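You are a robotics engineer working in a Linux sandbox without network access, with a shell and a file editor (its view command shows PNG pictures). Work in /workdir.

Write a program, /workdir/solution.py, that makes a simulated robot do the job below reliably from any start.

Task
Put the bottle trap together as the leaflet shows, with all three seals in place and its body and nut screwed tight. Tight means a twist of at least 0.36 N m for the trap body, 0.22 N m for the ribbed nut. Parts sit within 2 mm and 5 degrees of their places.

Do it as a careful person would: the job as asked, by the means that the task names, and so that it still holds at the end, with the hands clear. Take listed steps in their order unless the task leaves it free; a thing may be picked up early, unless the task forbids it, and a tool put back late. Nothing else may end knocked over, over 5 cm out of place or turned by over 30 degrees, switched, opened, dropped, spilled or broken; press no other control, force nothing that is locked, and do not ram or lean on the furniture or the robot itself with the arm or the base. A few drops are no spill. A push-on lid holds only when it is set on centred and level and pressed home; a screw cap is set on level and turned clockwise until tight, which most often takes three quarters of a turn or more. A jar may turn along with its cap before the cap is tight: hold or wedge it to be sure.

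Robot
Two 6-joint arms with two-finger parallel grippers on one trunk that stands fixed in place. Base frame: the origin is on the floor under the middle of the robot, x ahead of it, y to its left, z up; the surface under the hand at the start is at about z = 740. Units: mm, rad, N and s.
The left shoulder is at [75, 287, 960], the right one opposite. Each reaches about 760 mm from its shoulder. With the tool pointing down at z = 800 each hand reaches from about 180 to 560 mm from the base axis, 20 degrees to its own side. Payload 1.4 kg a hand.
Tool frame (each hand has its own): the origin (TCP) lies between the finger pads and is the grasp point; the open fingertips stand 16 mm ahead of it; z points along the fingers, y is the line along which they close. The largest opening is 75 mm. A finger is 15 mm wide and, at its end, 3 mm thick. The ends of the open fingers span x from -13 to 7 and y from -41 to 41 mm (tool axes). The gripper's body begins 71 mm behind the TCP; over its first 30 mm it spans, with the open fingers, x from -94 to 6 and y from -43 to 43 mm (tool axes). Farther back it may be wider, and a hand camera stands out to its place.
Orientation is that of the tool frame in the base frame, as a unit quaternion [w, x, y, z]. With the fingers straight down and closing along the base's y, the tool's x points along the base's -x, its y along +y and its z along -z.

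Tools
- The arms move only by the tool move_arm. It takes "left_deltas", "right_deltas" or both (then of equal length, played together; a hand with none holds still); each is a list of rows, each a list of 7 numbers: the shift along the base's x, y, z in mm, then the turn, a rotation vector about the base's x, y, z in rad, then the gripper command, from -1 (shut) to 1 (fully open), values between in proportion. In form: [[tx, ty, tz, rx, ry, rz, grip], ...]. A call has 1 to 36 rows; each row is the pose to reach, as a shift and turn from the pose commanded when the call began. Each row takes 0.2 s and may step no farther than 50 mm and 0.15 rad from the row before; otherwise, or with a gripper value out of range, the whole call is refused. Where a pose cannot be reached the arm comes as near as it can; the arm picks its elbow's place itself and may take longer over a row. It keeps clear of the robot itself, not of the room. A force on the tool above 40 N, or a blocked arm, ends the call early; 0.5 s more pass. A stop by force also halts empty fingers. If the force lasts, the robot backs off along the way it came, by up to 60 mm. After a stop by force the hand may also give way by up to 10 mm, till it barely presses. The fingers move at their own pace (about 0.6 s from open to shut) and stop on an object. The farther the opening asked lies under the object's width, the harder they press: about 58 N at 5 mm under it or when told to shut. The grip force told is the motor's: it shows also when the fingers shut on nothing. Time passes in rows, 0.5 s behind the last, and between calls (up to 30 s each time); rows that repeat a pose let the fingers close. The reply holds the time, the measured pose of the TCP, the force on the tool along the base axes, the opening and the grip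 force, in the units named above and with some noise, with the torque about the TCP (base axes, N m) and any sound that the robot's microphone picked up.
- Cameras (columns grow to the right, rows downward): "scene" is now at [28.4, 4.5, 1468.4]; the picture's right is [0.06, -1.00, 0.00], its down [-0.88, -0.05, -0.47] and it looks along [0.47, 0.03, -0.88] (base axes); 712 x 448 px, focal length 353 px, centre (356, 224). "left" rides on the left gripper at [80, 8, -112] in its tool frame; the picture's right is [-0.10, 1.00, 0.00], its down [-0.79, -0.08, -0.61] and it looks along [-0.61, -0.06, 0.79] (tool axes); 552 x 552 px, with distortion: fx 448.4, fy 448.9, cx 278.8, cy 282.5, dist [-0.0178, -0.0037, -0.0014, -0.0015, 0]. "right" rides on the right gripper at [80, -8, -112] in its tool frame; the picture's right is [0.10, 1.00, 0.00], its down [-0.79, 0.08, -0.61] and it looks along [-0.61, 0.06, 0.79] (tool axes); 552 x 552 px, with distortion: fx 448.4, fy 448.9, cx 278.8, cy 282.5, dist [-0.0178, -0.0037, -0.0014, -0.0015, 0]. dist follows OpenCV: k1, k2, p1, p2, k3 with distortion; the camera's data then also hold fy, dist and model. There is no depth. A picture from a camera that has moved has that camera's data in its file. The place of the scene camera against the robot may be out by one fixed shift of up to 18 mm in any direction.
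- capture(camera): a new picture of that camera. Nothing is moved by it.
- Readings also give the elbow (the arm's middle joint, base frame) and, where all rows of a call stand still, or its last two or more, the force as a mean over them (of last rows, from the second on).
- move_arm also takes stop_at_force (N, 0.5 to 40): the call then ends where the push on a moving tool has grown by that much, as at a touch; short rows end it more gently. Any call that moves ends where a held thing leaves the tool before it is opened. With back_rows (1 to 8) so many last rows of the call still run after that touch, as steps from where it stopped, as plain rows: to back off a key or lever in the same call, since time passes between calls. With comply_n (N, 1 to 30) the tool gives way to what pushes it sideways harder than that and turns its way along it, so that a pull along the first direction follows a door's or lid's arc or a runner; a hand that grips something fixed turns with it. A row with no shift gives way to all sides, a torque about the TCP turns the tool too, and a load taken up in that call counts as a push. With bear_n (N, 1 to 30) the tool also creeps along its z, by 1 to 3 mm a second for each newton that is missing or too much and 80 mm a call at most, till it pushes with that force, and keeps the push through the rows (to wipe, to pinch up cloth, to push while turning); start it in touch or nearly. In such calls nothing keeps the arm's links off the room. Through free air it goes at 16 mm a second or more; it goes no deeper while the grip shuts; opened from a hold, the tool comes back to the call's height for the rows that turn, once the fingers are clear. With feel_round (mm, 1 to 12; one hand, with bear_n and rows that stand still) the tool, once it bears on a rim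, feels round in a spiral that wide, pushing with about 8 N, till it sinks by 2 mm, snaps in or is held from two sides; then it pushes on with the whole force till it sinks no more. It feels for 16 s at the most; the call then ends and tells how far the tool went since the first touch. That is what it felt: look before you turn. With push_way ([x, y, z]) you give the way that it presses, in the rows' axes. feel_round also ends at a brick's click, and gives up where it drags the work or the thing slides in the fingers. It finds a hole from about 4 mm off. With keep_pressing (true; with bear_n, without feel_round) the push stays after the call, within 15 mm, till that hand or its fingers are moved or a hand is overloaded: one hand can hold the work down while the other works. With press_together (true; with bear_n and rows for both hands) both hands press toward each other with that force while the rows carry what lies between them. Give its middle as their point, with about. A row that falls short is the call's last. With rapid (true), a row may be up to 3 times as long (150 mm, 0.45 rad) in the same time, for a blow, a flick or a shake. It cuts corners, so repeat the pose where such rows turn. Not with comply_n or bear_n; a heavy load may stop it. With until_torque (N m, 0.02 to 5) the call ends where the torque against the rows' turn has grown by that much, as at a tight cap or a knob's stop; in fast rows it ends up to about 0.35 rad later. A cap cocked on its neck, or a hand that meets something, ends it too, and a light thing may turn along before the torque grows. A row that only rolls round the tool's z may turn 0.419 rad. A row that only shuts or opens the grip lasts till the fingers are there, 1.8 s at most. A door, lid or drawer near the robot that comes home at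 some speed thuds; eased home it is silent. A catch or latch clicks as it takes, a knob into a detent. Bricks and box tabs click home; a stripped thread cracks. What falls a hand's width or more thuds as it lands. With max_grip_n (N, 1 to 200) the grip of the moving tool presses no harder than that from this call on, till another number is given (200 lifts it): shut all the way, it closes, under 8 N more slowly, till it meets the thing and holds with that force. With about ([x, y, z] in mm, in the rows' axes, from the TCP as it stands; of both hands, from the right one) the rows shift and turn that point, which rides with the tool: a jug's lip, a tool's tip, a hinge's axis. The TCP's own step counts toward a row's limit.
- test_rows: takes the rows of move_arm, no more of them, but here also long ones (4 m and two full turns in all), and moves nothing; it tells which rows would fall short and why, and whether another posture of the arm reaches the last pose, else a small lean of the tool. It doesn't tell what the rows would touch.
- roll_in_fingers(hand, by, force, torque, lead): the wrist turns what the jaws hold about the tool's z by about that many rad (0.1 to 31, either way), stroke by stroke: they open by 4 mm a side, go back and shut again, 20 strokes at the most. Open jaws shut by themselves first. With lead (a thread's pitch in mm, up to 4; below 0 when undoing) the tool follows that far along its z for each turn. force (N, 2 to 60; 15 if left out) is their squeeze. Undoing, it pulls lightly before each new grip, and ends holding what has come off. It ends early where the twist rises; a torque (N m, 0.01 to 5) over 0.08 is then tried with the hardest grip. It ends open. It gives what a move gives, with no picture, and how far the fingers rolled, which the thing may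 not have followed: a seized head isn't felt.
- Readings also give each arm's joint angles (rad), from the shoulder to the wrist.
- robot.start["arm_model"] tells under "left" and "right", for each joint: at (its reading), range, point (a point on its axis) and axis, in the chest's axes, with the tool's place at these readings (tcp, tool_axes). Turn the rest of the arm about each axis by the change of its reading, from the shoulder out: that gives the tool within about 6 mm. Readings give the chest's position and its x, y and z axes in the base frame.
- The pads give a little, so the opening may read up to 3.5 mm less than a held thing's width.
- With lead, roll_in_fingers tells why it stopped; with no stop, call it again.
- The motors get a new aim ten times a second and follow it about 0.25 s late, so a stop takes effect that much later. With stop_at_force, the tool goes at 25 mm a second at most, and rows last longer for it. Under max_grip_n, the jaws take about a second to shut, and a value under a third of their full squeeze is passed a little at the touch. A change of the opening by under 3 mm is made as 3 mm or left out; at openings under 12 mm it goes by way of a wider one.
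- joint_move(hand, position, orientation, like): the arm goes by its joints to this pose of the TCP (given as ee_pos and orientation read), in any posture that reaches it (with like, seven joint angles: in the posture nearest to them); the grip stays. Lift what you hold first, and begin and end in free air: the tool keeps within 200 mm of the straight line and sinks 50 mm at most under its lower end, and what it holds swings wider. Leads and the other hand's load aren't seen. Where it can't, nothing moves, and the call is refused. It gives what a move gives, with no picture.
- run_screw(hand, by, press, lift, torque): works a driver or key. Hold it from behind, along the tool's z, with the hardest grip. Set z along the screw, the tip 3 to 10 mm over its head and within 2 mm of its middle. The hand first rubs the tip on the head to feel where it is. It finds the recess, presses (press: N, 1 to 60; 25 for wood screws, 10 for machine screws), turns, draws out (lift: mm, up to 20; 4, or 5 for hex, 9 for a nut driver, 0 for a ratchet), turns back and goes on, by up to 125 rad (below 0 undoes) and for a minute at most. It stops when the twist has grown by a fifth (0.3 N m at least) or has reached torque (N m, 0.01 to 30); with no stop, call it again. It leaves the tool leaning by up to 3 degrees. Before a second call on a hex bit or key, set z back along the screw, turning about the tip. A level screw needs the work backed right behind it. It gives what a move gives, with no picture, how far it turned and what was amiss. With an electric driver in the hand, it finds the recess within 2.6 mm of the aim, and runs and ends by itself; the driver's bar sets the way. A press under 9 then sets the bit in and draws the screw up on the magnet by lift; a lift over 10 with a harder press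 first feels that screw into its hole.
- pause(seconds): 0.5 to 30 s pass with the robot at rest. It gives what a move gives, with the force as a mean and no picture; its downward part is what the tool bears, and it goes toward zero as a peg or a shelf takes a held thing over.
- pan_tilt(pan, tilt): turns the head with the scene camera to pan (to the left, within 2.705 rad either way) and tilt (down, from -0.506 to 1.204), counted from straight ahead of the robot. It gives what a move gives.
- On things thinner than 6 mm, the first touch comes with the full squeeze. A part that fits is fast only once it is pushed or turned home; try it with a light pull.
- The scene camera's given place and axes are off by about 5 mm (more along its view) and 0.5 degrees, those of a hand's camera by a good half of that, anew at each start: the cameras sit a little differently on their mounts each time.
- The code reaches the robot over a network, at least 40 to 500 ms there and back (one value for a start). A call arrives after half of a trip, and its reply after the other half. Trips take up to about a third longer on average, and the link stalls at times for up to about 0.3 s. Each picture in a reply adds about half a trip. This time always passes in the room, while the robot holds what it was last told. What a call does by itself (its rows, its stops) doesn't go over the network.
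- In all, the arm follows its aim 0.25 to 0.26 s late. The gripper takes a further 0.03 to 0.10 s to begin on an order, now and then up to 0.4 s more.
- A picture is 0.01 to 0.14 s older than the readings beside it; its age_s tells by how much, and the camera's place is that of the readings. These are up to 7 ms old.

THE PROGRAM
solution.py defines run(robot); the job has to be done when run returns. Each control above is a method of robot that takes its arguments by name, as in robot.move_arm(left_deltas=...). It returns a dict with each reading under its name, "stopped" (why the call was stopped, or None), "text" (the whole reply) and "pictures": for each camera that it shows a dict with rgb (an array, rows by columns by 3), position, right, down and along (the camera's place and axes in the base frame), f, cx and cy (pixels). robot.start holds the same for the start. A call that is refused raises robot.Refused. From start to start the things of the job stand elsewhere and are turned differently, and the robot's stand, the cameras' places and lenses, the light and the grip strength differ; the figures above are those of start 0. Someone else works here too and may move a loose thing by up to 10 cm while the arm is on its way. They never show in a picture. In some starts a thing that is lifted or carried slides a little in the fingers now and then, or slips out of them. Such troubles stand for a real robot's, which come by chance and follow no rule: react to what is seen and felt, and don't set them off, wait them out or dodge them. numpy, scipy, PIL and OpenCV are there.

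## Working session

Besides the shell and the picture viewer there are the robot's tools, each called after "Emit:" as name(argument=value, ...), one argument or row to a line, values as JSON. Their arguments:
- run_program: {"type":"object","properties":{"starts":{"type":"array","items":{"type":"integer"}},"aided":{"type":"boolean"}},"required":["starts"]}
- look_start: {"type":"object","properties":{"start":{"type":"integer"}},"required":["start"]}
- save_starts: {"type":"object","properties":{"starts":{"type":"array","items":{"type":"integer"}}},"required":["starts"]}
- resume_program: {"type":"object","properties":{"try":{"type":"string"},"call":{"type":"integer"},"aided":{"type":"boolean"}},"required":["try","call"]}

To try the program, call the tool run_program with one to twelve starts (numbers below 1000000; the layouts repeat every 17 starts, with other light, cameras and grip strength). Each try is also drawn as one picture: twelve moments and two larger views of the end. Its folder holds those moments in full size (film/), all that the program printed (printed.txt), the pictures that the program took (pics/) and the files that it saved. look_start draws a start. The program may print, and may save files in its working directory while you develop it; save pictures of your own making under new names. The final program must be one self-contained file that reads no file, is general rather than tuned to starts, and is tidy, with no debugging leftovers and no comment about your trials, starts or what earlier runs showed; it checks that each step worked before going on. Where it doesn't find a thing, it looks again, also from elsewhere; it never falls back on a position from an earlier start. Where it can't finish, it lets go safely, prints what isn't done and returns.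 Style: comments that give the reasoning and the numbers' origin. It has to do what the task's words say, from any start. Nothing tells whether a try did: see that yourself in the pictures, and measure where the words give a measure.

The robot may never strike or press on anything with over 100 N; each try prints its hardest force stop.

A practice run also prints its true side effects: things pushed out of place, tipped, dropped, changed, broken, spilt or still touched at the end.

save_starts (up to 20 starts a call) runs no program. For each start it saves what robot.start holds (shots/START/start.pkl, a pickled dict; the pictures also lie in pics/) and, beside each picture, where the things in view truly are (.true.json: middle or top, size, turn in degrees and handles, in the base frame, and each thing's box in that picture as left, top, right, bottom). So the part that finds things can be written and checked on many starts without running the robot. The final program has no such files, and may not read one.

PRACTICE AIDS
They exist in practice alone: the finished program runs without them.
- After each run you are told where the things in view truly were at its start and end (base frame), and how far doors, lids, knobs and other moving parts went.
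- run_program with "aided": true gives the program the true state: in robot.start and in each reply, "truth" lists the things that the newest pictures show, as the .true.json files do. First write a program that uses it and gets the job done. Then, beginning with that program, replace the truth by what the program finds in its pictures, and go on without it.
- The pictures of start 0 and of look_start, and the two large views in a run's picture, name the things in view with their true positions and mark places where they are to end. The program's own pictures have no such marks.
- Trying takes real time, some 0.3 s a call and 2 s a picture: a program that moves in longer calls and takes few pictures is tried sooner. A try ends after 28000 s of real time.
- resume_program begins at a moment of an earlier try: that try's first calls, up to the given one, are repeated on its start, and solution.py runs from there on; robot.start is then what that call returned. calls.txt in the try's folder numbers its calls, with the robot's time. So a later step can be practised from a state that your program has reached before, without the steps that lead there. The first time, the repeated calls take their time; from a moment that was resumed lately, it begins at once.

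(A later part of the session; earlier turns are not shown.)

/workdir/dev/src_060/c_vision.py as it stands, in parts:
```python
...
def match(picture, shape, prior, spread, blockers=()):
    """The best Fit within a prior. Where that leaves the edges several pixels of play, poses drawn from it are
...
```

```bash
cd /workdir; cat dev/ov.py; ls runs/061_start174/*.jpg | tail -22; python dev/ov.py 061_start171 288 294 295 301 302 307; cp pics/a.png pics/b.png; python dev/ov.py 061_start174 246 248 250 273 277 279
```

```text
import sys,cv2,numpy as np
# ov.py run n1 n2 ... [crop] : sheet of overlays
run=sys.argv[1]; ims=[]
for a in sys.argv[2:]:
    n,*c=a.split(':'); im=cv2.imread(f'/workdir/runs/{run}/o{int(n):03d}.jpg')
    if c:
        x,y,w=map(int,c[0].split(',')); im=im[y:y+w,x:x+w]
    im=cv2.resize(im,(500,500),interpolation=cv2.INTER_AREA); cv2.putText(im,n,(5,20),0,.7,(0,255,255),2); ims.append(im)
while len(ims)%3 and len(ims)>3: ims.append(ims[0]*0)
cv2.imwrite('/workdir/pics/a.png',np.vstack([np.hstack(ims[i:i+3]) for i in range(0,len(ims),3)]))
runs/061_start174/o214.jpg
runs/061_start174/o215.jpg
runs/061_start174/o221.jpg
runs/061_start174/o222.jpg
runs/061_start174/o228.jpg
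runs/061_start174/o229.jpg
runs/061_start174/o232.jpg
runs/061_start174/o234.jpg
runs/061_start174/o240.jpg
runs/061_start174/o248.jpg
runs/061_start174/o250.jpg
runs/061_start174/o257.jpg
runs/061_start174/o259.jpg
runs/061_start174/o266.jpg
runs/061_start174/o268.jpg
runs/061_start174/o273.jpg
runs/061_start174/o275.jpg
runs/061_start174/o277.jpg
runs/061_start174/o279.jpg
runs/061_start174/o291.jpg
runs/061_start174/o293.jpg
runs/061_start174/o295.jpg[ WARN:0@0.010] global loadsave.cpp:275 findDecoder imread_('/workdir/runs/061_start174/o246.jpg'): can't open/read file: check file path/integrity
Traceback (most recent call last):
  File "/workdir/dev/ov.py", line 8, in <module>
    im=cv2.resize(im,(500,500),interpolation=cv2.INTER_AREA); cv2.putText(im,n,(5,20),0,.7,(0,255,255),2); ims.append(im)
cv2.error: OpenCV(4.12.0) /io/opencv/modules/imgproc/src/resize.cpp:4208: error: (-215:Assertion failed) !ssize.empty() in function 'resize'
```

View /workdir/pics/b.png

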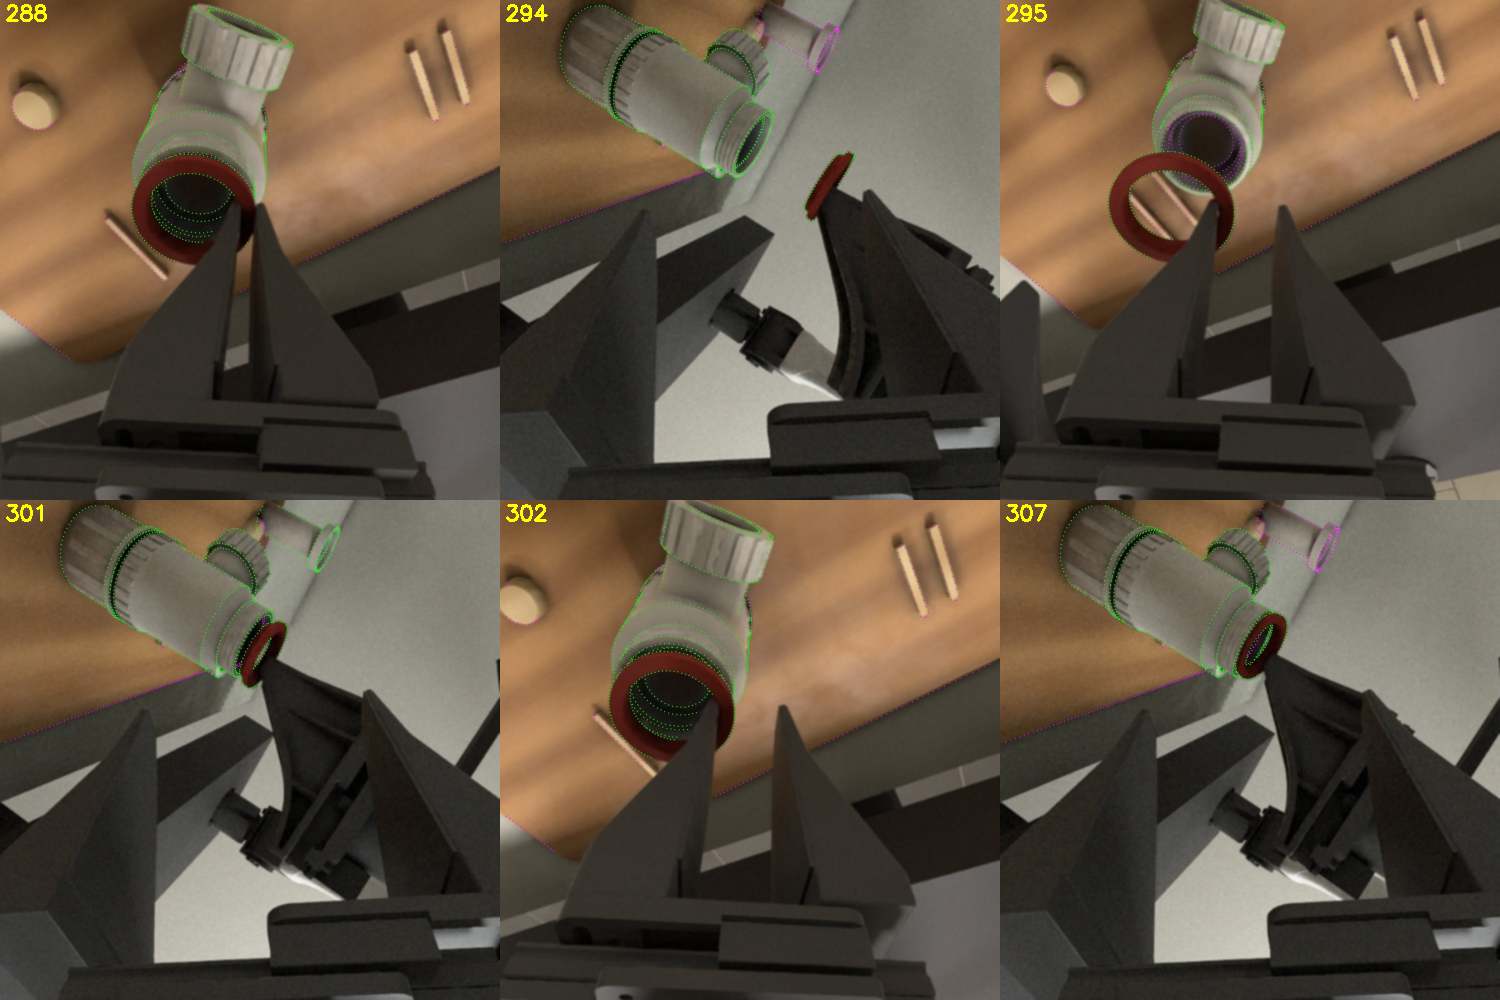

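View /workdir/pics/a.png

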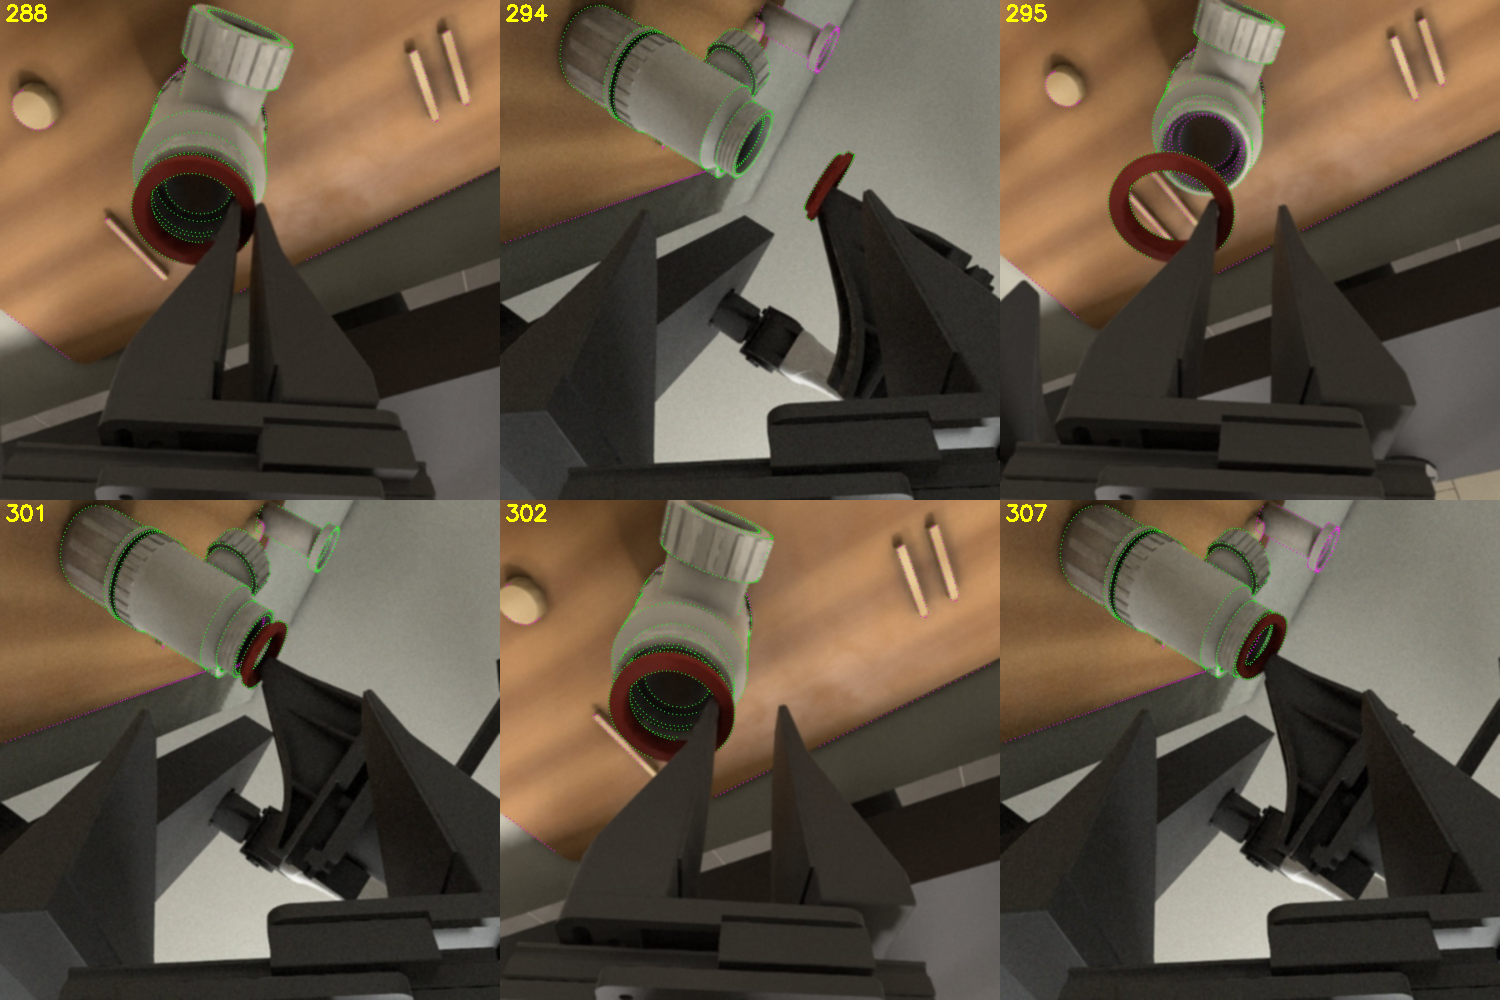

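```bash
cd /workdir; python dev/ov.py 061_start174 248 250 266 268 273 275 277 279 293; grep -h "clings" runs/0[45]*/log.txt runs/06*/log.txt | awk '{print $4, ($5>0.5)}' | sort | uniq -c; grep -l "clings [a-z]* 0\.[5-9]" runs/*/log.txt; sed -n 1,140p src/b_shapes.py
```

```text
     57 cone 0
      1 cone 1
     61 seal 0
     53 washer 0
runs/037_start54/log.txt
runs/061_start171/log.txt
# ---------------------------------------------------------------------------------------------------------------
# Shapes. Each lists its edges as rows of (point, tangent, outward direction); an edge that is only a crease has
# no outward direction.

class Lathe:
    """A solid of revolution about z, from its closed (radius, height) outline, counter-clockwise. The corners
    listed in dull show no edge in a picture."""

    def __init__(self, outline, frame=np.eye(4), dull=()):
        self.frame, self.dull = frame, dull
        self.start = np.array(outline, float)
        self.run = np.roll(self.start, -1, axis=0) - self.start
        self.normal = unit(self.run[:, ::-1] * [1, -1])

    def distance(self, points):
        """From points to the surface."""
        points = moved(inv(self.frame), points)
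        away = np.stack([np.hypot(points[..., 0], points[..., 1]), points[..., 2]], axis=-1)[..., None, :] - self.start
        share = np.clip(np.sum(away * self.run, axis=-1) / np.sum(self.run ** 2, axis=-1), 0, 1)
        return np.sqrt(np.sum((away - share[..., None] * self.run) ** 2, axis=-1).min(axis=-1))

    def skin(self):
        """Points on the outer rims, which stand for the solid when it is carried."""
        rims = self.start[(self.normal[:, 0] > 0.5) | (np.roll(self.normal, 1, axis=0)[:, 0] > 0.5)]
        rims = rims[np.unique(np.round(rims[:, 1] / 12), return_index=True)[1]]
        rims = np.vstack([rims, rims.mean(axis=0), [rims[:, 0].min(), self.start[:, 1].min()]])
        a = np.arange(10) * np.pi / 5
        return moved(self.frame, np.vstack([np.c_[r * np.cos(a), r * np.sin(a), z + 0 * a] for r, z in rims]))

    def edges(self, eye, step):
        eye = moved(inv(self.frame), eye)
        away, bearing = np.hypot(eye[0], eye[1]), np.arctan2(eye[1], eye[0])
        rows = [np.zeros((0, 9))]
        for k, ((r, z), normal, run) in enumerate(zip(self.start, self.normal, self.run)):
            before = self.normal[k - 1]
            if r > 0 and k not in self.dull:
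                a = bearing + np.linspace(0, 2 * np.pi, int(2 * np.pi * r / step) + 4, endpoint=False)
                c, s = np.cos(a), np.sin(a)
                seen = [n[0] * (away * np.cos(a - bearing) - r) + n[1] * (eye[2] - z) > 0 for n in (before, normal)]
                rim = seen[0] != seen[1]
                crease = seen[0] & seen[1] & (before @ normal < 0.85)
                out = unit(before + normal)
                rows.append(np.c_[r * c, r * s, z + 0 * a, -s, c, 0 * a,
                                  np.c_[out[0] * c, out[0] * s, out[1] + 0 * a] * rim[:, None]][rim | crease])
            # The two lines where the cone of this segment turns away from the eye.
            limb = (normal[0] * r + normal[1] * (z - eye[2])) / (normal[0] * away + 1e-9)
            count = int(np.hypot(*run) / step + 0.5)
            if abs(limb) < 1 and normal[0] > 0.1 and count:
                along = [r, z] + (np.arange(count)[:, None] + 0.5) / count * run
                for a in bearing + np.array([1, -1]) * np.arccos(limb):
                    spin = np.array([[np.cos(a), np.sin(a), 0], [0, 0, 1]])
                    rows.append(np.c_[along @ spin, np.tile(np.r_[unit(run) @ spin, normal @ spin], (count, 1))])
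        rows = np.vstack(rows).reshape(-1, 3, 3) @ self.frame[:3, :3].T
        rows[:, 0] += self.frame[:3, 3]
        return rows

    def cuts(self, starts, ends):
        """Which of the segments from starts to ends pass through the surface."""
        P = moved(inv(self.frame), starts)
        D = moved(inv(self.frame), ends) - P
        (r0, z0), (dr, dz) = self.start.T, self.run.T
        # On a cone dz * radius = u + v t, which squared is a quadratic in t.
        u, v = dz * r0 + dr * (P[:, 2:] - z0), dr * D[:, 2:]
        flat = [np.sum(a[:, :2] * b[:, :2], axis=1, keepdims=True) for a, b in ((D, D), (P, D), (P, P))]
        a, b, c = dz ** 2 * flat[0] - v * v, dz ** 2 * flat[1] - u * v, dz ** 2 * flat[2] - u * u
        root = np.sqrt(np.maximum(b * b - a * c, 0))
        hit = np.zeros(len(P), bool)
        for sign in (1, -1):
            t = (-b + sign * root) / np.where(np.abs(a) > 1e-9, a, 1e-9)
            r = np.sqrt(np.maximum((flat[0] * t + 2 * flat[1]) * t + flat[2], 0)) - r0
            z = P[:, 2:] + t * D[:, 2:] - z0
            share = (r * dr + z * dz) / (dr * dr + dz * dz)
            on_cone = np.abs(r * self.normal[:, 0] + z * self.normal[:, 1]) < 0.01
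            hit |= (on_cone & (t > 0) & (t < 1) & (share >= 0) & (share <= 1)).any(axis=1)
        return hit


def line_edges(corners, outward, step):
    """Edge rows along a polyline."""
    rows = []
    for a, b in zip(corners[:-1], corners[1:]):
        a, b = np.array(a, float), np.array(b, float)
        count = max(1, int(np.linalg.norm(b - a) / step))
        rows += [[a + (b - a) * (k + 0.5) / count, unit(b - a), outward] for k in range(count)]
    return np.array(rows, float)


class Part:
    """A rigid thing made of lathes. Its origin lies on its axis at half height; z points up when it is fitted."""

    def __init__(self, paint, *lathes):
        self.paint, self.lathes = paint, lathes
        self.radius, self.half = lathes[0].start.max(axis=0)
        self.reach = max(np.linalg.norm(lathe.start, axis=1).max() for lathe in lathes)
        self.skin = np.vstack([lathe.skin() for lathe in lathes])

    def distance(self, points):
        return np.min([lathe.distance(points) for lathe in self.lathes], axis=0)

    def cuts(self, starts, ends):
        return np.any([lathe.cuts(starts, ends) for lathe in self.lathes], axis=0)

    def edges(self, eye, step):
        """The edges that the eye sees, and the paint to look for at each."""
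        rows = np.vstack([lathe.edges(eye, step) for lathe in self.lathes])
        sight = unit(eye - rows[:, 0])
        clear = rows[:, 0] + 0.3 * rows[:, 2] + 0.5 * sight
        seen = ~self.cuts(clear, eye[None])
        if self.paint != "plain":  # colour changes only where something else lies behind the edge
            seen &= rows[:, 2].any(axis=1) & ~self.cuts(clear, clear - 150 * sight)
        return rows[seen], np.full(seen.sum(), self.paint)


def joined(shapes, poses):
    """One Part of several, in the axes of the first."""
    return Part(shapes[0].paint, *(Lathe(lathe.start, inv(poses[0]) @ T @ lathe.frame, lathe.dull)
                                   for shape, T in zip(shapes, poses) for lathe in shape.lathes))


class Board:
    """The parts board with its rails and pegs; origin in the middle of its top, x along its length."""
    HALF = np.array([280.2, 135.2])
    CORNER = 15.0
    # Rails: middle x, middle y, half length; each is 4.6 mm wide and 9 mm high.
    RAILS = [(-130.0, -50.0, 34.0), (-100.0, -50.0, 34.0), (95.5, -50.0, 23.5), (114.5, -50.0, 23.5),
             (185.0, -50.0, 24.0), (205.0, -50.0, 24.0)]
    PEGS = [(-110.2, 64.2), (204.7, 49.7)]
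    PEG = [(0, 0), (11.6, 0), (11.6, 13.7), (0, 13.7)]

    def __init__(self):
        self.pegs = [Lathe(self.PEG, pose([x, y, 0])) for x, y in self.PEGS]

    def fittings_distance(self, points):
        rails = [box_distance(points, (x - 2.3, y - half, 0), (x + 2.3, y + half, 9)) for x, y, half in self.RAILS]
        return np.min(rails + [peg.distance(points) for peg in self.pegs], axis=0)

    def distance(self, points):
        return np.minimum(box_distance(points, np.r_[-self.HALF, -20], np.r_[self.HALF, 0]),
                          self.fittings_distance(points))
```

View /workdir/pics/a.png

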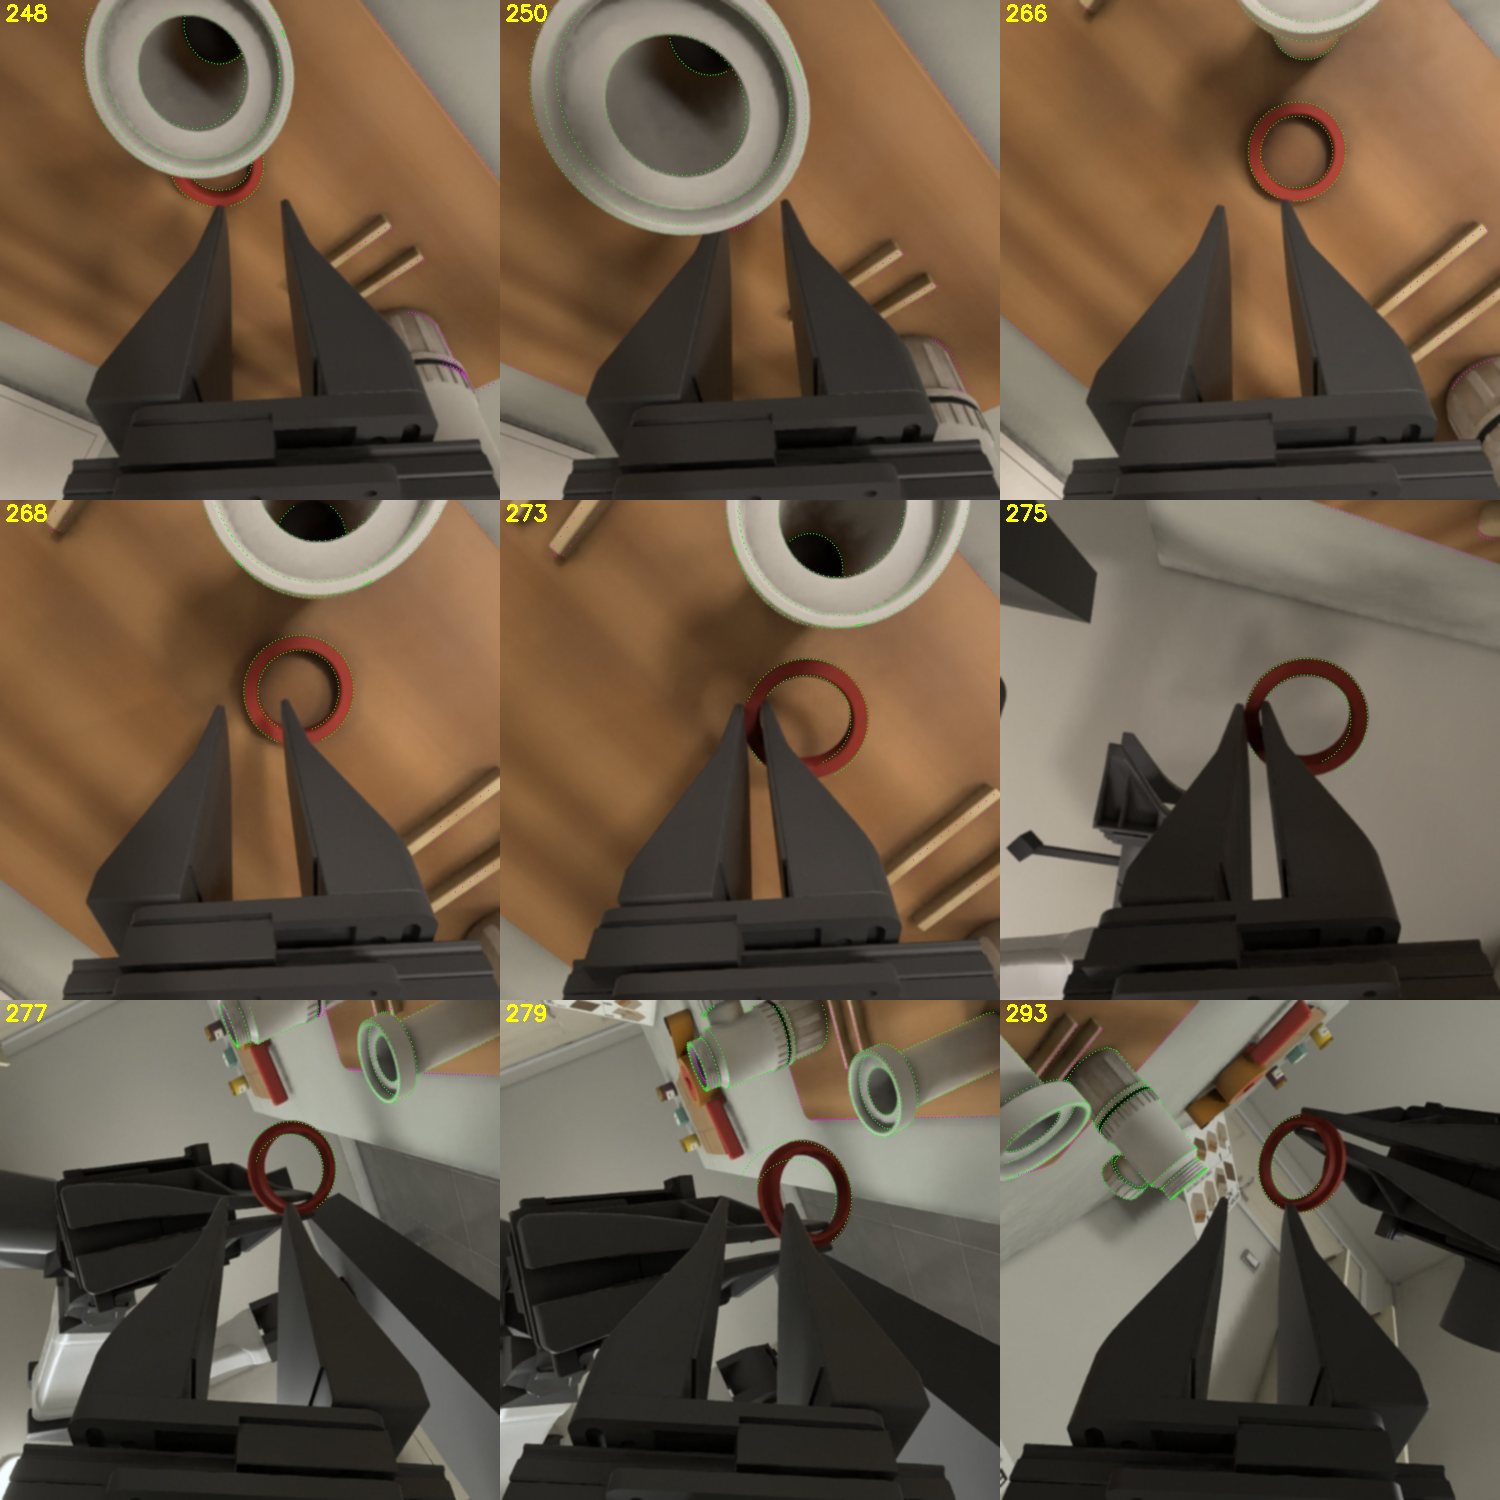

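```bash
cd /workdir; cat src/g_find.py; sed -n 175,232p src/b_shapes.py
```

```text
# ---------------------------------------------------------------------------------------------------------------
# Finding things whose places are not known.

def level_spread(T, across, height, tilt, yaw):
    """A spread given in level axes at T's origin, as one in T's own axes."""
    R = np.kron(np.eye(2), T[:3, :3].T)
    return R @ spread_of((across, across, height), (tilt, tilt, yaw)) @ R.T


def sweep(picture, view, shape, start, offsets):
    """Slide a shape's edges from pose start over these level offsets. Returns the best score and its pose."""
    outline = Outline(picture, shape, view @ start, rough=True)
    few = slice(None, None, len(outline.pixels) // 70 + 1)
    if len(outline.pixels) < 12:
        return 0.0, start
    pixels = outline.pixels[few] + np.moveaxis(outline.flow[few, :, :3] @ (offsets @ start[:3, :3]).T, 2, 0)
    scores = balanced(picture.support(pixels, outline.inward[few], outline.paints[few]), outline.lengthwise[few])
    return float(scores.max()), pose(offsets[scores.argmax()]) @ start


def alike(A, B):
    return np.linalg.norm((A - B)[:3, 3]) < 15 and A[:3, 2] @ B[:3, 2] > 0.9


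def grid(half_x, half_y, step):
    xs, ys = (np.arange(-(half // step), half // step + 1) * step for half in (half_x, half_y))
    return np.array([(x, y, 0.0) for x in xs for y in ys])


TILE = grid(45, 45, 5)
OUTER = ("cup", "body", "nut", "pipe")
ONE_WAY = ("cone", "nut")  # the flat parts that have an upper side


def attitudes(part, fallen):
    """The ways in which a part may be laid out, and with fallen also those in which a fall may leave it."""
    quarter, half = turn(X * np.pi / 2), FLIP[:3, :3]
    standing = [np.eye(3)] + [R @ turn(X * 18 * DEG) for R in yaws(6)]  # also with one side on the board's edge
    lying = [R @ quarter for R in yaws(24)]
    propped = [R @ turn(Z * roll * DEG) for R in lying for roll in (-10, 190)]  # on the outlet, to either side
    usual, rare = {"body": (propped, yaws(18)),
                   "tube": (standing[:1] + lying, []), "pipe": (standing[:1] + lying, [half]),
                   "cup": (standing, lying + [half]), "nut": (standing, [half])}.get(part.name, (standing, []))
    return usual + rare * fallen


class Guess:
    """A pose at which a part may be, with how well and how much of it fitted in each picture; near ones count more."""

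    def __init__(self, part, T):
        self.part, self.pose, self.spread, self.fits = part, T, level_spread(T, 4, 6, 5, 5), [(0.0, 0.0, 0.01)]

    def score(self):
        likeness, share, weight = np.array(self.fits).T
        return float(np.average(likeness, weights=weight) * min(1, share.max() / 0.75))

    def sure(self):
        """Beyond what the leaflet's drawings and edges can feign, which takes more for a single picture."""
        return self.score() > (0.7 if len(self.fits) > 2 else 0.8)


class Finder(Rig):
    RAY = unit(np.array([0, -0.27, 1]))  # in a hand's picture, the direction that its fingers leave freest
    SIGHTS = np.array([pose(rotation=around @ turn(Y * (180 - slant) * DEG) @ roll)
                       for around in yaws(18) for slant in (12, 25, 38, 50, 62, 74) for roll in yaws(12)])
    vain_searches = 0

    def viewpoints(self, hand, target, distances, wish, stances=()):
        """A few sets of joint angles from which the hand's camera sees the target, from near and from about one of
        the directions wished. They keep clear of the other arm in these stances."""
        found, missing = [], [part for part in self.parts.values() if not part.known]
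        for distance in distances:
            cameras = pose(target) @ self.SIGHTS @ pose(-distance * Z, swing(self.RAY, Z))
            q = hand.solve(cameras @ inv(hand.eye.local))
            leeway = hand.kin.leeway(q)
            q, eyes, leeway = q[leeway > 0.03], cameras[leeway > 0.03, :3, 3], leeway[leeway > 0.03]
            room = self.clearance(hand, q, cargo=self.cargo(hand))
            sight = target + np.linspace(55 / distance, 0.6, 8)[:, None, None] * (eyes - target)
            clear = self.distance(sight, missing)
            for stance in stances:
                room = np.minimum(room, self.apart(hand, q, stance) - 10)
                clear = np.minimum(clear, self.gaps_to_other(hand, sight, 0, stance))
            score = ((unit(eyes - target) @ unit(np.atleast_2d(wish)).T).max(axis=1) - distance / 300
                     + np.minimum(leeway, 0.2) + np.minimum(room, 40) / 200 + np.minimum(clear.min(axis=0), 25) / 50
                     - 0.04 * np.linalg.norm(q - hand.q, axis=1))
            found += zip(score[room > 20], q[room > 20])
        return [q for _, q in sorted(found, key=lambda option: -option[0])[:20:5]]

    def overview(self, pan=0.0):
        """A picture from the head, with the arms out of the way."""
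        self.park(*self.hands)
        self.take_reply(self.robot.pan_tilt(pan=pan, tilt=1.1))
        return self.picture("scene")

    def adopt(self, picture, thing, starts, spread):
        """Take the best fit from these poses, with a loose prior, as the thing's place."""
        fits = []
        for T in starts:
            thing.reset(GROUND, T, spread)
            fits.append((self.fit(picture, thing)[0], T))
        fit, T = max(fits, key=lambda found: found[0].quality)
        self.log("adopt", thing.name, [round(f.quality, 2) for f, _ in fits])
        if fit.quality > 0.4:
            thing.reset(GROUND, T, spread)
            self.world.observe(thing, picture.eye, fit.pose, fit.info, fit.pull, spread_of(1, 0.3))
            thing.found = True

    def find_board(self, picture):
        """The board is the large brown patch. The rails tell which way round it lies."""
        camera = picture.eye.pose()
        tint = np.log((picture.rgb[..., 0] + 8) / (picture.rgb[..., 2] + 8))
        brown = cv2.morphologyEx(np.uint8(tint - np.median(tint) > 0.3), cv2.MORPH_OPEN, np.ones((3, 3)))
        v, u = np.nonzero(brown)
        rays = np.c_[(np.c_[u, v] - picture.centre) / picture.f, np.ones(len(u))] @ camera[:3, :3].T
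        points = camera[:3, 3] + rays * (BOARD_TOP - camera[2, 3]) / rays[:, 2:]
        labels = cv2.connectedComponents(brown)[1][v, u]
        near = np.hypot(points[:, 0] - 400, points[:, 1]) < 350  # where both arms can work
        if near.sum() > 1000:
            patch = np.float32(points[labels == np.bincount(labels[near]).argmax(), :2])
            middle, (width, height), degrees = cv2.minAreaRect(patch)
            starts = [pose((*middle, BOARD_TOP), turn(Z * (degrees + 90 * (width < height) + flip) * DEG))
                      for flip in (0, 180)]
            self.adopt(picture, self.board, starts, spread_of((14, 14, 0.1), (0.03, 0.03, 1.5)))

    def find_leaflet(self, picture):
        """It stands behind the board, about facing it."""
        view = inv(picture.eye.pose())
        starts = [self.board.pose() @ pose((x, y, TABLE - BOARD_TOP), turn(Z * yaw * DEG))
                  for x in range(-120, 121, 60) for y in (190, 250, 310) for yaw in range(-18, 19, 2)]
        tries = [sweep(picture, view, LEAFLET, start, grid(30, 30, 5)) for start in starts]
        best = max(tries, key=lambda found: found[0])[1]
        self.adopt(picture, self.leaflet, [best], spread_of((8, 8, 0.5), (0.5, 0.1, 1.5)))

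    def learn_arm(self, hand):
        """While an arm's errors are unknown, its camera is some 25 mm off and a bare edge can be matched wrongly.
        So it first looks at all its half of the board, till two pictures fit as only true matches do."""
        target, good = self.board.pose()[:3, 3] + 170 * hand.side * Y, 0
        for lean in (-0.3 * X, 0.6 * hand.side * Y, -0.6 * hand.side * Y, 0.3 * X):
            if good < 2 and self.travel(hand, self.viewpoints(hand, target, (400, 450), Z + lean)):
                good += bool(self.measure(self.picture(hand.name), self.board, 0.55))
                self.log("learn", hand.name, good)

    def begin(self):
        """Find the board and the leaflet from the head, and the arms' errors from the board."""
        self.calibrate_mounts()
        for pan in (0.0, 0.3, -0.3):
            picture = self.overview(pan)
            if not self.board.known:
                self.find_board(picture)
            if self.board.known and not self.leaflet.known:
                self.find_leaflet(picture)
            if self.leaflet.known:
                break
        else:
            raise Stuck("the board and its leaflet were not found")
        for hand in self.hands:
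            self.learn_arm(hand)

    def snapshot(self, target, distance, wish):
        """A picture of a place from an empty hand, with its view in the board's axes; None if none can get there."""
        for hand in sorted(self.hands, key=lambda hand: -hand.side * target[1]):
            if not hand.load and self.travel(hand, self.viewpoints(hand, target, (distance, distance + 50), wish)):
                picture = self.picture(hand.name)
                self.measure(picture, self.board, 0.3)
                picture.view = inv(picture.eye.pose()) @ self.board.pose()
                return picture

    def sightings(self, picture, part, fallen, tiles):
        """The few poses at which the part's edges best fit a picture, sought tile by tile."""
        turns = attitudes(part, fallen)
        view, skin = picture.view @ inv(self.board.pose()), self.skin(self.family(part), part)
        corners = picture.project(moved(view, tiles[:, None] + grid(30, 30, 30) + 15 * Z))
        found = [sweep(picture.coarse(), view, part.figure, pose(tile - (skin @ R[2]).min() * Z, R), TILE)
                 for tile in tiles[picture.shows(corners).any(axis=1)] for R in turns]
        chosen, most = [], 3 + len(turns) // 20  # the more ways it can lie, the more chance fits there are
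        for score, T in sorted(found, key=lambda hit: -hit[0]):
            if (len(chosen) < most and score > 0.12 and not any(alike(T, other) for other in chosen)
                    and self.vacant(part, T)):
                chosen.append(T)
        # The two ends of a lying part look much the same from afar, and so do the two sides of a flat one.
        return chosen + [T @ FLIP for T in chosen[:1] if abs(T[2, 2]) < 0.5 or fallen and part.name in ONE_WAY]

    def vacant(self, part, T):
        """Whether the part could be at this pose, for all that is known to be there; depth is good to some 10 mm."""
        skin = moved(T, part.shape.skin)
        return (min(skin[:, 2].min() - TABLE, LEAFLET.distance(moved(inv(self.leaflet.pose()), skin)).min()) > -12
                and self.distance(T[None, :3, 3], self.parts.values())[0] > -3
                and not any(other.known and np.linalg.norm((other.pose() - T)[:3, 3]) < 30
                            for other in self.parts.values()))

    def test(self, guess, picture, fresh):
        """Fit a guess to one more picture."""
        view = picture.view @ inv(self.board.pose())
        shape, T, blockers = guess.part.figure, view @ guess.pose, self.blockers(view, guess.part)
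        spread = guess.spread + spread_of(1.0, 1.0)
        if fresh:
            fit = match(picture, shape, T, spread, blockers)
        else:
            fit = Fit(picture, shape, T, T, spread, blockers, (8, 4))
        if fit.share > 0.3:
            guess.fits.append((fit.likeness, fit.share, fit.share * (300 / np.linalg.norm(T[:3, 3])) ** 2))
            if fit.quality > 0.35:
                guess.pose, guess.spread = inv(view) @ fit.pose, np.linalg.inv(np.linalg.inv(guess.spread) + fit.info)

    def put_on_map(self, part, T):
        """The part was seen at pose T. A level one stands on the table or the board, a seal also on rails."""
        root, spread = part.root(), level_spread(T, 3, 4, 4, 4)
        foot = T[2, 3] + (self.skin(self.family(part), part) @ T[2, :3]).min()
        floors = [TABLE, BOARD_TOP] + [BOARD_TOP + 9] * (part.shape.paint != "plain")
        floor = min(floors, key=lambda height: abs(height - foot))
        if T[2, 2] > np.cos(6 * DEG) and abs(floor - foot) < 4:
            T = pose(T[:3, 3] + (floor - foot) * Z, swing(T[:3, 2], Z) @ T[:3, :3])
            spread = level_spread(T, 3, 2, 1.5, 3)
        offset = inv(root.pose()) @ part.pose()
        root.reset(self.board, inv(self.board.pose()) @ T @ inv(offset), adjoint(offset) @ spread @ adjoint(offset).T)
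        root.hang(GROUND, 0)
        root.found = True
        for member in self.family(part):
            member.misses = 0

    def survey(self, parts, cells, wish, fallen):
        """Look at these places until the parts are found. A true fit scores 0.45 to 0.9 and a chance one mostly under
        0.4, so the best fit of all is inspected from near by and then taken, which rules out its rivals there."""
        pictures, guesses, inspected = [], [], []
        tiles = grid(540, 360, 90)
        tiles[box_distance(tiles[:, :2], -BOARD.HALF, BOARD.HALF) > 0, 2] = TABLE - BOARD_TOP
        tiles, cells = moved(self.board.pose(), tiles), cells[self.distance(cells, self.parts.values()) > 5]
        tiles = tiles[np.abs(tiles[:, None] - cells)[..., :2].max(axis=2).min(axis=1) < 45]
        while not all(part.known for part in parts):
            guesses = [guess for guess in guesses if not guess.part.known and self.vacant(guess.part, guess.pose)]
            best = max(guesses, key=Guess.score, default=None)
            if best and best.score() > (0.47 if len(cells) else 0.35):
                target, distance = best.pose[:3, 3], 260
                if best.sure() or any(np.linalg.norm(target - place) < 30 for place in inspected):
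                    self.log("found", best.part.name, best.score(), (inv(self.board.pose()) @ best.pose)[:3, 3], best.pose[:3, 2] * 10, [(round(g.score(), 2), g.part.name) for g in guesses[:4] if g is not best])
                    if best.part.shape.paint == "plain" or best.score() > 0.6:  # a true coloured ring scores over 0.7
                        self.put_on_map(best.part, best.pose)
                    guesses.remove(best)
                    continue
                # From the side, where its length shows, and from another way than before.
                side = unit(np.cross(Z, best.pose[:3, 2] + 0.2 * Y))
                way = Z + 0.7 * side * np.sign(side @ ([370, 0, 0] - target))
                inspected.append(target)
            elif len(cells):
                crowd = np.sum(np.linalg.norm(cells[:, None] - cells, axis=2) < 110, axis=1)
                target, distance, way = cells[crowd.argmax()], 370, wish
            else:
                return
            cells = cells[np.linalg.norm(cells - target, axis=1) > 45]
            picture = self.snapshot(target, distance, way)
            self.log("snapshot", moved(inv(self.board.pose()), target), distance, len(cells), picture and picture.camera)
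            if picture:
                around = moved(picture.view @ inv(self.board.pose()), cells[:, None] + grid(25, 25, 25))
                cells = cells[picture.shows(picture.project(around)).mean(axis=1) < 0.85]
                guesses = self.revise(guesses, [picture] + pictures, parts, fallen, tiles)
                pictures = [picture] + pictures[:5]

    def revise(self, guesses, pictures, parts, fallen, tiles):
        """The best guesses, once the first of these pictures has been taken into account."""
        new = [Guess(part, T) for part in parts if not part.known
               for T in self.sightings(pictures[0], part, fallen, tiles)]
        for guess in guesses + new:
            self.test(guess, pictures[0], True)
        for guess in new:
            for picture in pictures[1:]:
                if guess.score() > 0.3:
                    self.test(guess, picture, False)
        pictures[0].maps, pictures[0].small = {}, None
        kept = []
        for guess in sorted(guesses + new, key=Guess.score, reverse=True):
            if guess.score() > 0.3 and self.vacant(guess.part, guess.pose) and not any(
                    guess.part is old.part and alike(guess.pose, old.pose) for old in kept):
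                kept.append(guess)
        return kept[:12]

    def find(self, parts, near=None):
        """Find parts round the place where they were lost, else on all the board and beside it, from two sides."""
        for part in parts:  # with the outer parts that are built together with it
            members = [part] + [other for other in self.family(part) if other is not part and other.name in OUTER]
            part.figure = joined([member.shape for member in members], [member.pose() for member in members])
        whole = moved(self.board.pose(), grid(360, 200, 40) + 15 * Z)
        if near is not None:
            self.survey(parts, np.r_[near[:2], BOARD_TOP + 15] + grid(120, 120, 40), Z - 0.3 * X, True)
        self.survey(parts, whole, Z - 0.3 * X, near is not None)
        self.survey(parts, whole, Z + 0.3 * X, True)
        if near is not None:  # it may have rolled a long way
            cells = moved(self.board.pose(), grid(520, 320, 40) + 15 * Z)
            beyond = np.linalg.norm(cells[:, None] - whole, axis=2).min(axis=1) > 1
            self.survey(parts, cells[beyond & (cells[:, 0] < 680)], Z, True)  # the arms reach no farther ahead
        if not all(part.known for part in parts):
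            self.vain_searches += 1
            raise Stuck("not found: " + ", ".join(part.name for part in parts if not part.known))


class Fingers:
    """The outline of both fingers as the hand's own camera sees it, in tool axes."""
    # (x, distance outward from the pad, z), triangulated from pictures at several openings.
    PAD_SIDE = [(6, 0.1, 14.2), (-5.5, 0.1, 13.9), (-15.7, 0.2, 2.2), (-26.5, 0.8, -9.5), (-36.2, 1.4, -21.7)]
    BACK_SIDE = [(6.5, 2.7, 14.2), (6.7, 4.1, 7.2), (6.8, 5.4, -0.8), (7.1, 7.4, -11.8), (7.3, 12, -24.8),
                 (7.6, 17.2, -38.8)]

    def __init__(self, opening):
        self.opening = opening

    def place(self, points, side):
        return (np.array(points, float) + Y * self.opening / 2) * [1, side, 1]

    def edges(self, eye, step):
        rows = []
        for side in (1, -1):
            rows.append(line_edges(self.place(self.PAD_SIDE, side), -side * Y, 1.5))
            rows.append(line_edges(self.place(self.BACK_SIDE, side), side * Y, 1.5))
            rows.append(line_edges(self.place([(6.5, 0.8, 14.7), (6.5, 2.0, 14.7)], side), Z, 0.3))
        rows = np.vstack(rows)
        return rows, np.full(len(rows), "black")

    def corners(self):
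        """Sets of points whose hulls cover each finger, in two pieces, and the carriage behind them."""
        tip = self.PAD_SIDE[:4] + self.BACK_SIDE[:4] + [(7, 0, -12), (-27, 6, -11), (-6, 2.7, 14.5)]
        root = [(x, y, z) for z, back, thick in ((-10, -28, 7.4), (-36, -48, 17), (-50, -93, 28), (-66, -93, 28))
                for x in (back, 7.5) for y in (1, thick)]
        carriage = [(x, y, z) for x in (-94, -2) for y in (-60, 60) for z in (-61, -95)]
        return [self.place(piece, side) for piece in (tip, root) for side in (1, -1)] + [np.array(carriage, float)]


def ring_outline(radius, half_width, half_height):
    a = np.linspace(0, 2 * np.pi, 16, endpoint=False)
    return np.c_[radius + half_width * np.cos(a), half_height * np.sin(a)]


# Outlines measured in close-up pictures of the parts.
PARTS = {
    "cup": Part("plain", Lathe([(0, -27), (25.9, -27), (27.7, -23.5), (28.4, 10.9), (30, 10.9), (30, 15.4),
                                (26.65, 15.4), (26.65, 26.5), (23.65, 26.5), (23.65, -24), (0, -24)])),
    "seal": Part("black", Lathe(ring_outline(28.35, 1.7, 1.7))),
    "body": Part("plain",
                 Lathe([(27.4, -41), (30, -41), (30, -32), (28.6, -28), (27.45, 21.2), (22.2, 29), (22.2, 41),
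                        (19.5, 41), (19.5, 24.7), (16.15, 24.7), (16.15, 22.2), (24.8, 20), (24.8, -34), (27.4, -34)],
                       dull=[9]),
                 Lathe([(17.1, 22), (17.1, 39.2), (20.15, 39.2), (20.15, 55.6), (14.5, 55.6), (14.5, 22)],
                       pose([0, 0, -3], turn(Y * np.pi / 2)), dull=[0, 5])),
    "tube": Part("plain", Lathe([(13.15, -48.45), (15.85, -48.45), (15.85, 37.4), (18.7, 37.4), (18.7, 48.45),
                                 (16.9, 48.45), (16.9, 39.8), (13.15, 39.8)])),
    "cone": Part("red", Lathe([(16.5, -3.8), (18.5, -3.8), (22, 0.8), (22, 3.7), (16.5, 3.7)])),
    "nut": Part("plain", Lathe([(23.8, -9.1), (26.3, -9.1), (26.2, 9.3), (16.9, 9.3), (16.9, 7.2), (23.8, 7.2)])),
    "pipe": Part("plain", Lathe([(13.3, -41.35), (15.9, -41.35), (15.9, 31.3), (24, 31.3), (24, 41.35), (21.7, 41.35),
                                 (21.7, 35.35), (13.3, 35.35)])),
    "washer": Part("blue", Lathe(ring_outline(17.1, 3.3, 2.25))),
}
BOARD, LEAFLET = Board(), Leaflet()
```

```bash
cd /workdir; sed -n 100,206p src/e_world.py; cat dev/offl.py; cat /tmp/ed.py
```

```text
        return self.pose()[:3, 3] + self.shape.half * Z

    @property
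    def known(self):
        return self.root().found


class Hand:
    """An arm as the frame of its tool: true joint angle = reading + offset + drift + play + sag."""
    # Sizes in degrees, from fits to pictures of the board: fixed offsets, errors that change slowly with the
    # posture, backlash, and sag per N m.
    OFFSET, DRIFT = (1.0, 1.0, 1.0, 2.0, 2.5, 3.5), (0.1, 0.1, 0.1, 0.2, 0.2, 0.2)
    PLAY, SAG = (0.05, 0.04, 0.05, 0.1, 0.1, 0.1), (0, 0.1, 0.15, 0.7, 0.7, 0)
    STIFFNESS = np.array([80.0, 80, 80, 10, 10, 10])  # of the motors' control, N m per rad, measured by pressing
    FRICTION = np.array([0.03, 0.28, 0.15, 0.1, 0.08, 0.1]) * DEG  # how far a joint trails its aim, from step tests

    def __init__(self, world, name, start):
        self.world, self.name, self.side = world, name, 1 if name == "left" else -1
        self.kin = Kinematics(start["arm_model"][name], np.array(start["chest position"]))
        self.shoulder = pose(self.kin.points[1])
        self.base = Frame(world, GROUND, self.shoulder, spread_of(6, 1.0))
        self.errors = np.zeros(24)
        self.sigmas = np.r_[self.OFFSET, self.DRIFT, self.PLAY, self.SAG] * DEG
        self.slot = world.enrol(self, np.diag(self.sigmas ** 2))
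        self.q = self.angles(start)
        self.aim, self.grip = self.q, 1.0  # as last commanded
        self.load, self.width = None, 0.0  # the part in its fingers, and their opening when they took it
        self.way = np.zeros(6)             # which way each joint last turned
        self.read(start)
        # The camera's given place is off by about 2.5 mm and 0.3 degrees, as the task says.
        self.eye = Frame(world, self, inv(self.kin.forward(self.q)[0]) @ camera_pose(start["pictures"][name]),
                         spread_of(2.7, 0.25))

    def angles(self, reply):
        """The joint angles behind the tool's pose, which is read more finely than they are."""
        w, x, y, z = reply[self.name + "_orientation"]
        return self.kin.inverse(pose(reply[self.name + "_ee_pos"], Rotation.from_quat([x, y, z, w]).as_matrix()))

    def read(self, reply):
        q = self.angles(reply)
        # A move lets part of the drift and the play be forgotten, over some 0.5 rad and 1 degree.
        way = np.maximum(np.abs(q - self.q) - 0.1 * DEG, 0)
        keep = np.ones(Filter.SIZE)
        keep[self.slot][6:18] = np.exp(-np.r_[np.full(6, np.linalg.norm(way) / 0.5), way / DEG])
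        self.world.cov *= np.outer(keep, keep)
        self.world.cov[self.slot, self.slot] += np.diag(self.sigmas ** 2 * (1 - keep[self.slot] ** 2))
        self.errors *= keep[self.slot]
        self.q, self.opening = q, reply[self.name + "_grip_width"]
        self.force = np.array(reply.get(self.name + "_mean force", reply[self.name + "_ft_force"]))
        self.moment = np.array(reply[self.name + "_moment"])
        self.tool = None

    def holds(self):
        return self.opening > self.width / 2

    def correct(self, change):
        self.errors, self.tool = self.errors + change, None

    def bias(self, q):
        return self.errors[:18].reshape(3, 6).sum(axis=0) + self.errors[18:] * self.kin.weight(q)

    def pose(self):
        if self.tool is None:
            self.tool = self.poses(self.q)
        return self.tool

    def poses(self, q):
        """The tool's true poses at these readings."""
        return self.base.pose() @ inv(self.shoulder) @ self.kin.forward(q + self.bias(q))[0]

    def solve(self, T):
        """The readings at which the tool truly has these poses."""
        q = self.kin.inverse(self.shoulder @ inv(self.base.pose()) @ T)
        return q - self.bias(q)

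    def rate(self):
        q = self.q + self.bias(self.q)
        rate = adjoint(inv(self.pose()) @ self.base.pose()) @ self.base.rate()
        joints = np.kron(np.eye(2), self.kin.forward(q)[0][:3, :3].T) @ self.kin.jacobian(q)
        rate[:, self.slot] += np.hstack([joints] * 3 + [joints * self.kin.weight(q)])
        return rate

    def balls(self, q, opening, cargo=np.zeros((0, 3))):
        """Centres (..., n, 3) and radii of balls that fill the gripper, the links and what the hand carries."""
        tool, points, _ = self.kin.forward(q + self.bias(q))
        own = np.vstack([np.c_[cargo, np.zeros(len(cargo))], gripper_balls(opening)])
        elbow, wrist, motor, hub = (points[..., k, None, :] for k in (2, 3, 4, 5))
        share = np.linspace(0, 1, 6)[:, None]
        centres = [own[:, :3] @ tool[..., :3, :3].swapaxes(-1, -2) + tool[..., None, :3, 3], hub, motor,
                   wrist + share * (elbow - wrist)]
        radii = np.r_[own[:, 3], 38, 42, 48, 45, 45, 48, 55, 60]
        return moved(self.base.pose() @ inv(self.shoulder), np.concatenate(centres, axis=-2)), radii

    def hulls(self):
        """Sets of points whose hulls cover the arm as it stands."""
        centres, radii = self.balls(self.q, self.opening)
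        centres, radii = np.vstack([centres, self.shoulder[:3, 3]]), np.r_[radii, 50]
        cube = unit(np.array(np.meshgrid(*[(-1, 0, 1)] * 3), float).reshape(3, -1).T)
        chains = [(-15, -14, -9), (-13, -11), (-10,), (-9, -8, -7), (-7, -2), (-2, -1)]
        return ([moved(self.pose(), points) for points in Fingers(self.opening).corners()],
                [np.vstack([centres[k] + radii[k] * cube for k in chain]) for chain in chains])


def camera_pose(data):
    return pose(data["position"], Rotation.from_matrix(np.c_[data["right"], data["down"], data["along"]]).as_matrix())


import sys,os,pickle
os.chdir('/tmp')
src=''.join(open('/workdir/src/'+f).read() for f in sorted(os.listdir('/workdir/src')))+open('/workdir/dev/devlib.py').read()
exec(src)
LOG=print
class R:
    class Refused(Exception): pass
    def __init__(s,run): s.start=pickle.load(open('/workdir/runs/%s/start.pkl'%run,'rb'))
def load(run,call): return restore(Fitter,R(run),run,call)
def sub(f,a,b,n=1):
    p='/workdir/src/'+f; s=open(p).read(); assert s.count(a)==n,(f,a,s.count(a)); open(p,'w').write(s.replace(a,b))
def cut(f,a,b,new):
    p='/workdir/src/'+f; s=open(p).read(); assert s.count(a)==1,(f,a,s.count(a)); i=s.index(a); j=s.index(b,i); open(p,'w').write(s[:i]+new+s[j:])
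```

```bash
cd /workdir; cat > /tmp/al.py <<'E'
import re,glob,numpy as np
n=0
for f in sorted(glob.glob('/workdir/runs/0[3-6]*/log.txt')):
    prev=None
    for l in open(f):
        m=re.match(r'\[(\d+) .*?\] align (\w+) \[(.*?)\] \[(.*?)\] \[(.*?)\]',l)
        if m:
            t=np.hypot(*map(float,m[5].split())); n+=1
            if prev==m[2] and t>4: print(f.split('/')[-2],l.strip()[:120])
            prev=m[2]
        elif re.search(r'\] (lower|carry|TROUBLE|clings)',l): prev=None
print(n)
E
python /tmp/al.py; sed -n 1,50p src/a_head.py
```

```text
030_start5 [397 596/308] align tube [ 0.3  4.2 50.2] [-0.1 -0.1] [0.6 5.1]
039_start83 [83 172/251] align body [-3.9 -0.1 88.4] [-7.  -2.3] [4.3 3. ]
050_start145 [418 819/1590] align washer [ 0.1  1.1 41.5] [-0.   1.4] [ 4.9 -7.2]
061_start171 [308 675/1134] align cone [ 2.6 -1.6 43.3] [ 3.2 -1.9] [-8.3  5.7]
061_start171 [312 681/1140] align cone [ 2.6 -1.6 43.5] [ 3.1 -2. ] [-8.4  6. ]
061_start171 [315 684/1145] align cone [ 3.1 -1.9 43.3] [ 3.6 -2.3] [-8.7  6.1]
061_start171 [321 693/1154] align cone [ 3.2 -2.  43.4] [ 3.7 -2.4] [-8.7  6.3]
061_start171 [328 703/1163] align cone [ 3.3 -2.1 43.3] [ 3.9 -2.5] [-8.6  6.4]
2144
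"""Assemble the bottle trap."""
import collections
import copy
import functools
import itertools

import cv2
import numpy as np
from scipy.spatial.transform import Rotation

cv2.setNumThreads(1)  # the pictures are too small to gain from threads

# Units: mm, rad, N. A pose is a 4 x 4 matrix; a "nudge" is a shift and a rotation vector in its own axes.
X, Y, Z = np.eye(3)
DEG = np.pi / 180
TABLE = 740.0             # given by the task
BOARD_TOP = TABLE + 10.0  # the parts board is 10 mm thick


class Stuck(Exception):
    """A step cannot be done as planned."""


def turn(vector):
    return cv2.Rodrigues(np.asarray(vector, float))[0]


def turn_of(matrix):
    return cv2.Rodrigues(np.ascontiguousarray(matrix[:3, :3]))[0].ravel()


def pose(shift=(0, 0, 0), rotation=np.eye(3)):
    result = np.eye(4)
    result[:3, :3], result[:3, 3] = rotation, shift
    return result


def inv(T):
    return pose(-T[:3, :3].T @ T[:3, 3], T[:3, :3].T)


def nudge(d):
    return pose(d[:3], turn(d[3:]))


def gap(A, B):
    """The nudge that takes pose A to pose B."""
    D = inv(A) @ B
    return np.r_[D[:3, 3], turn_of(D)]
```

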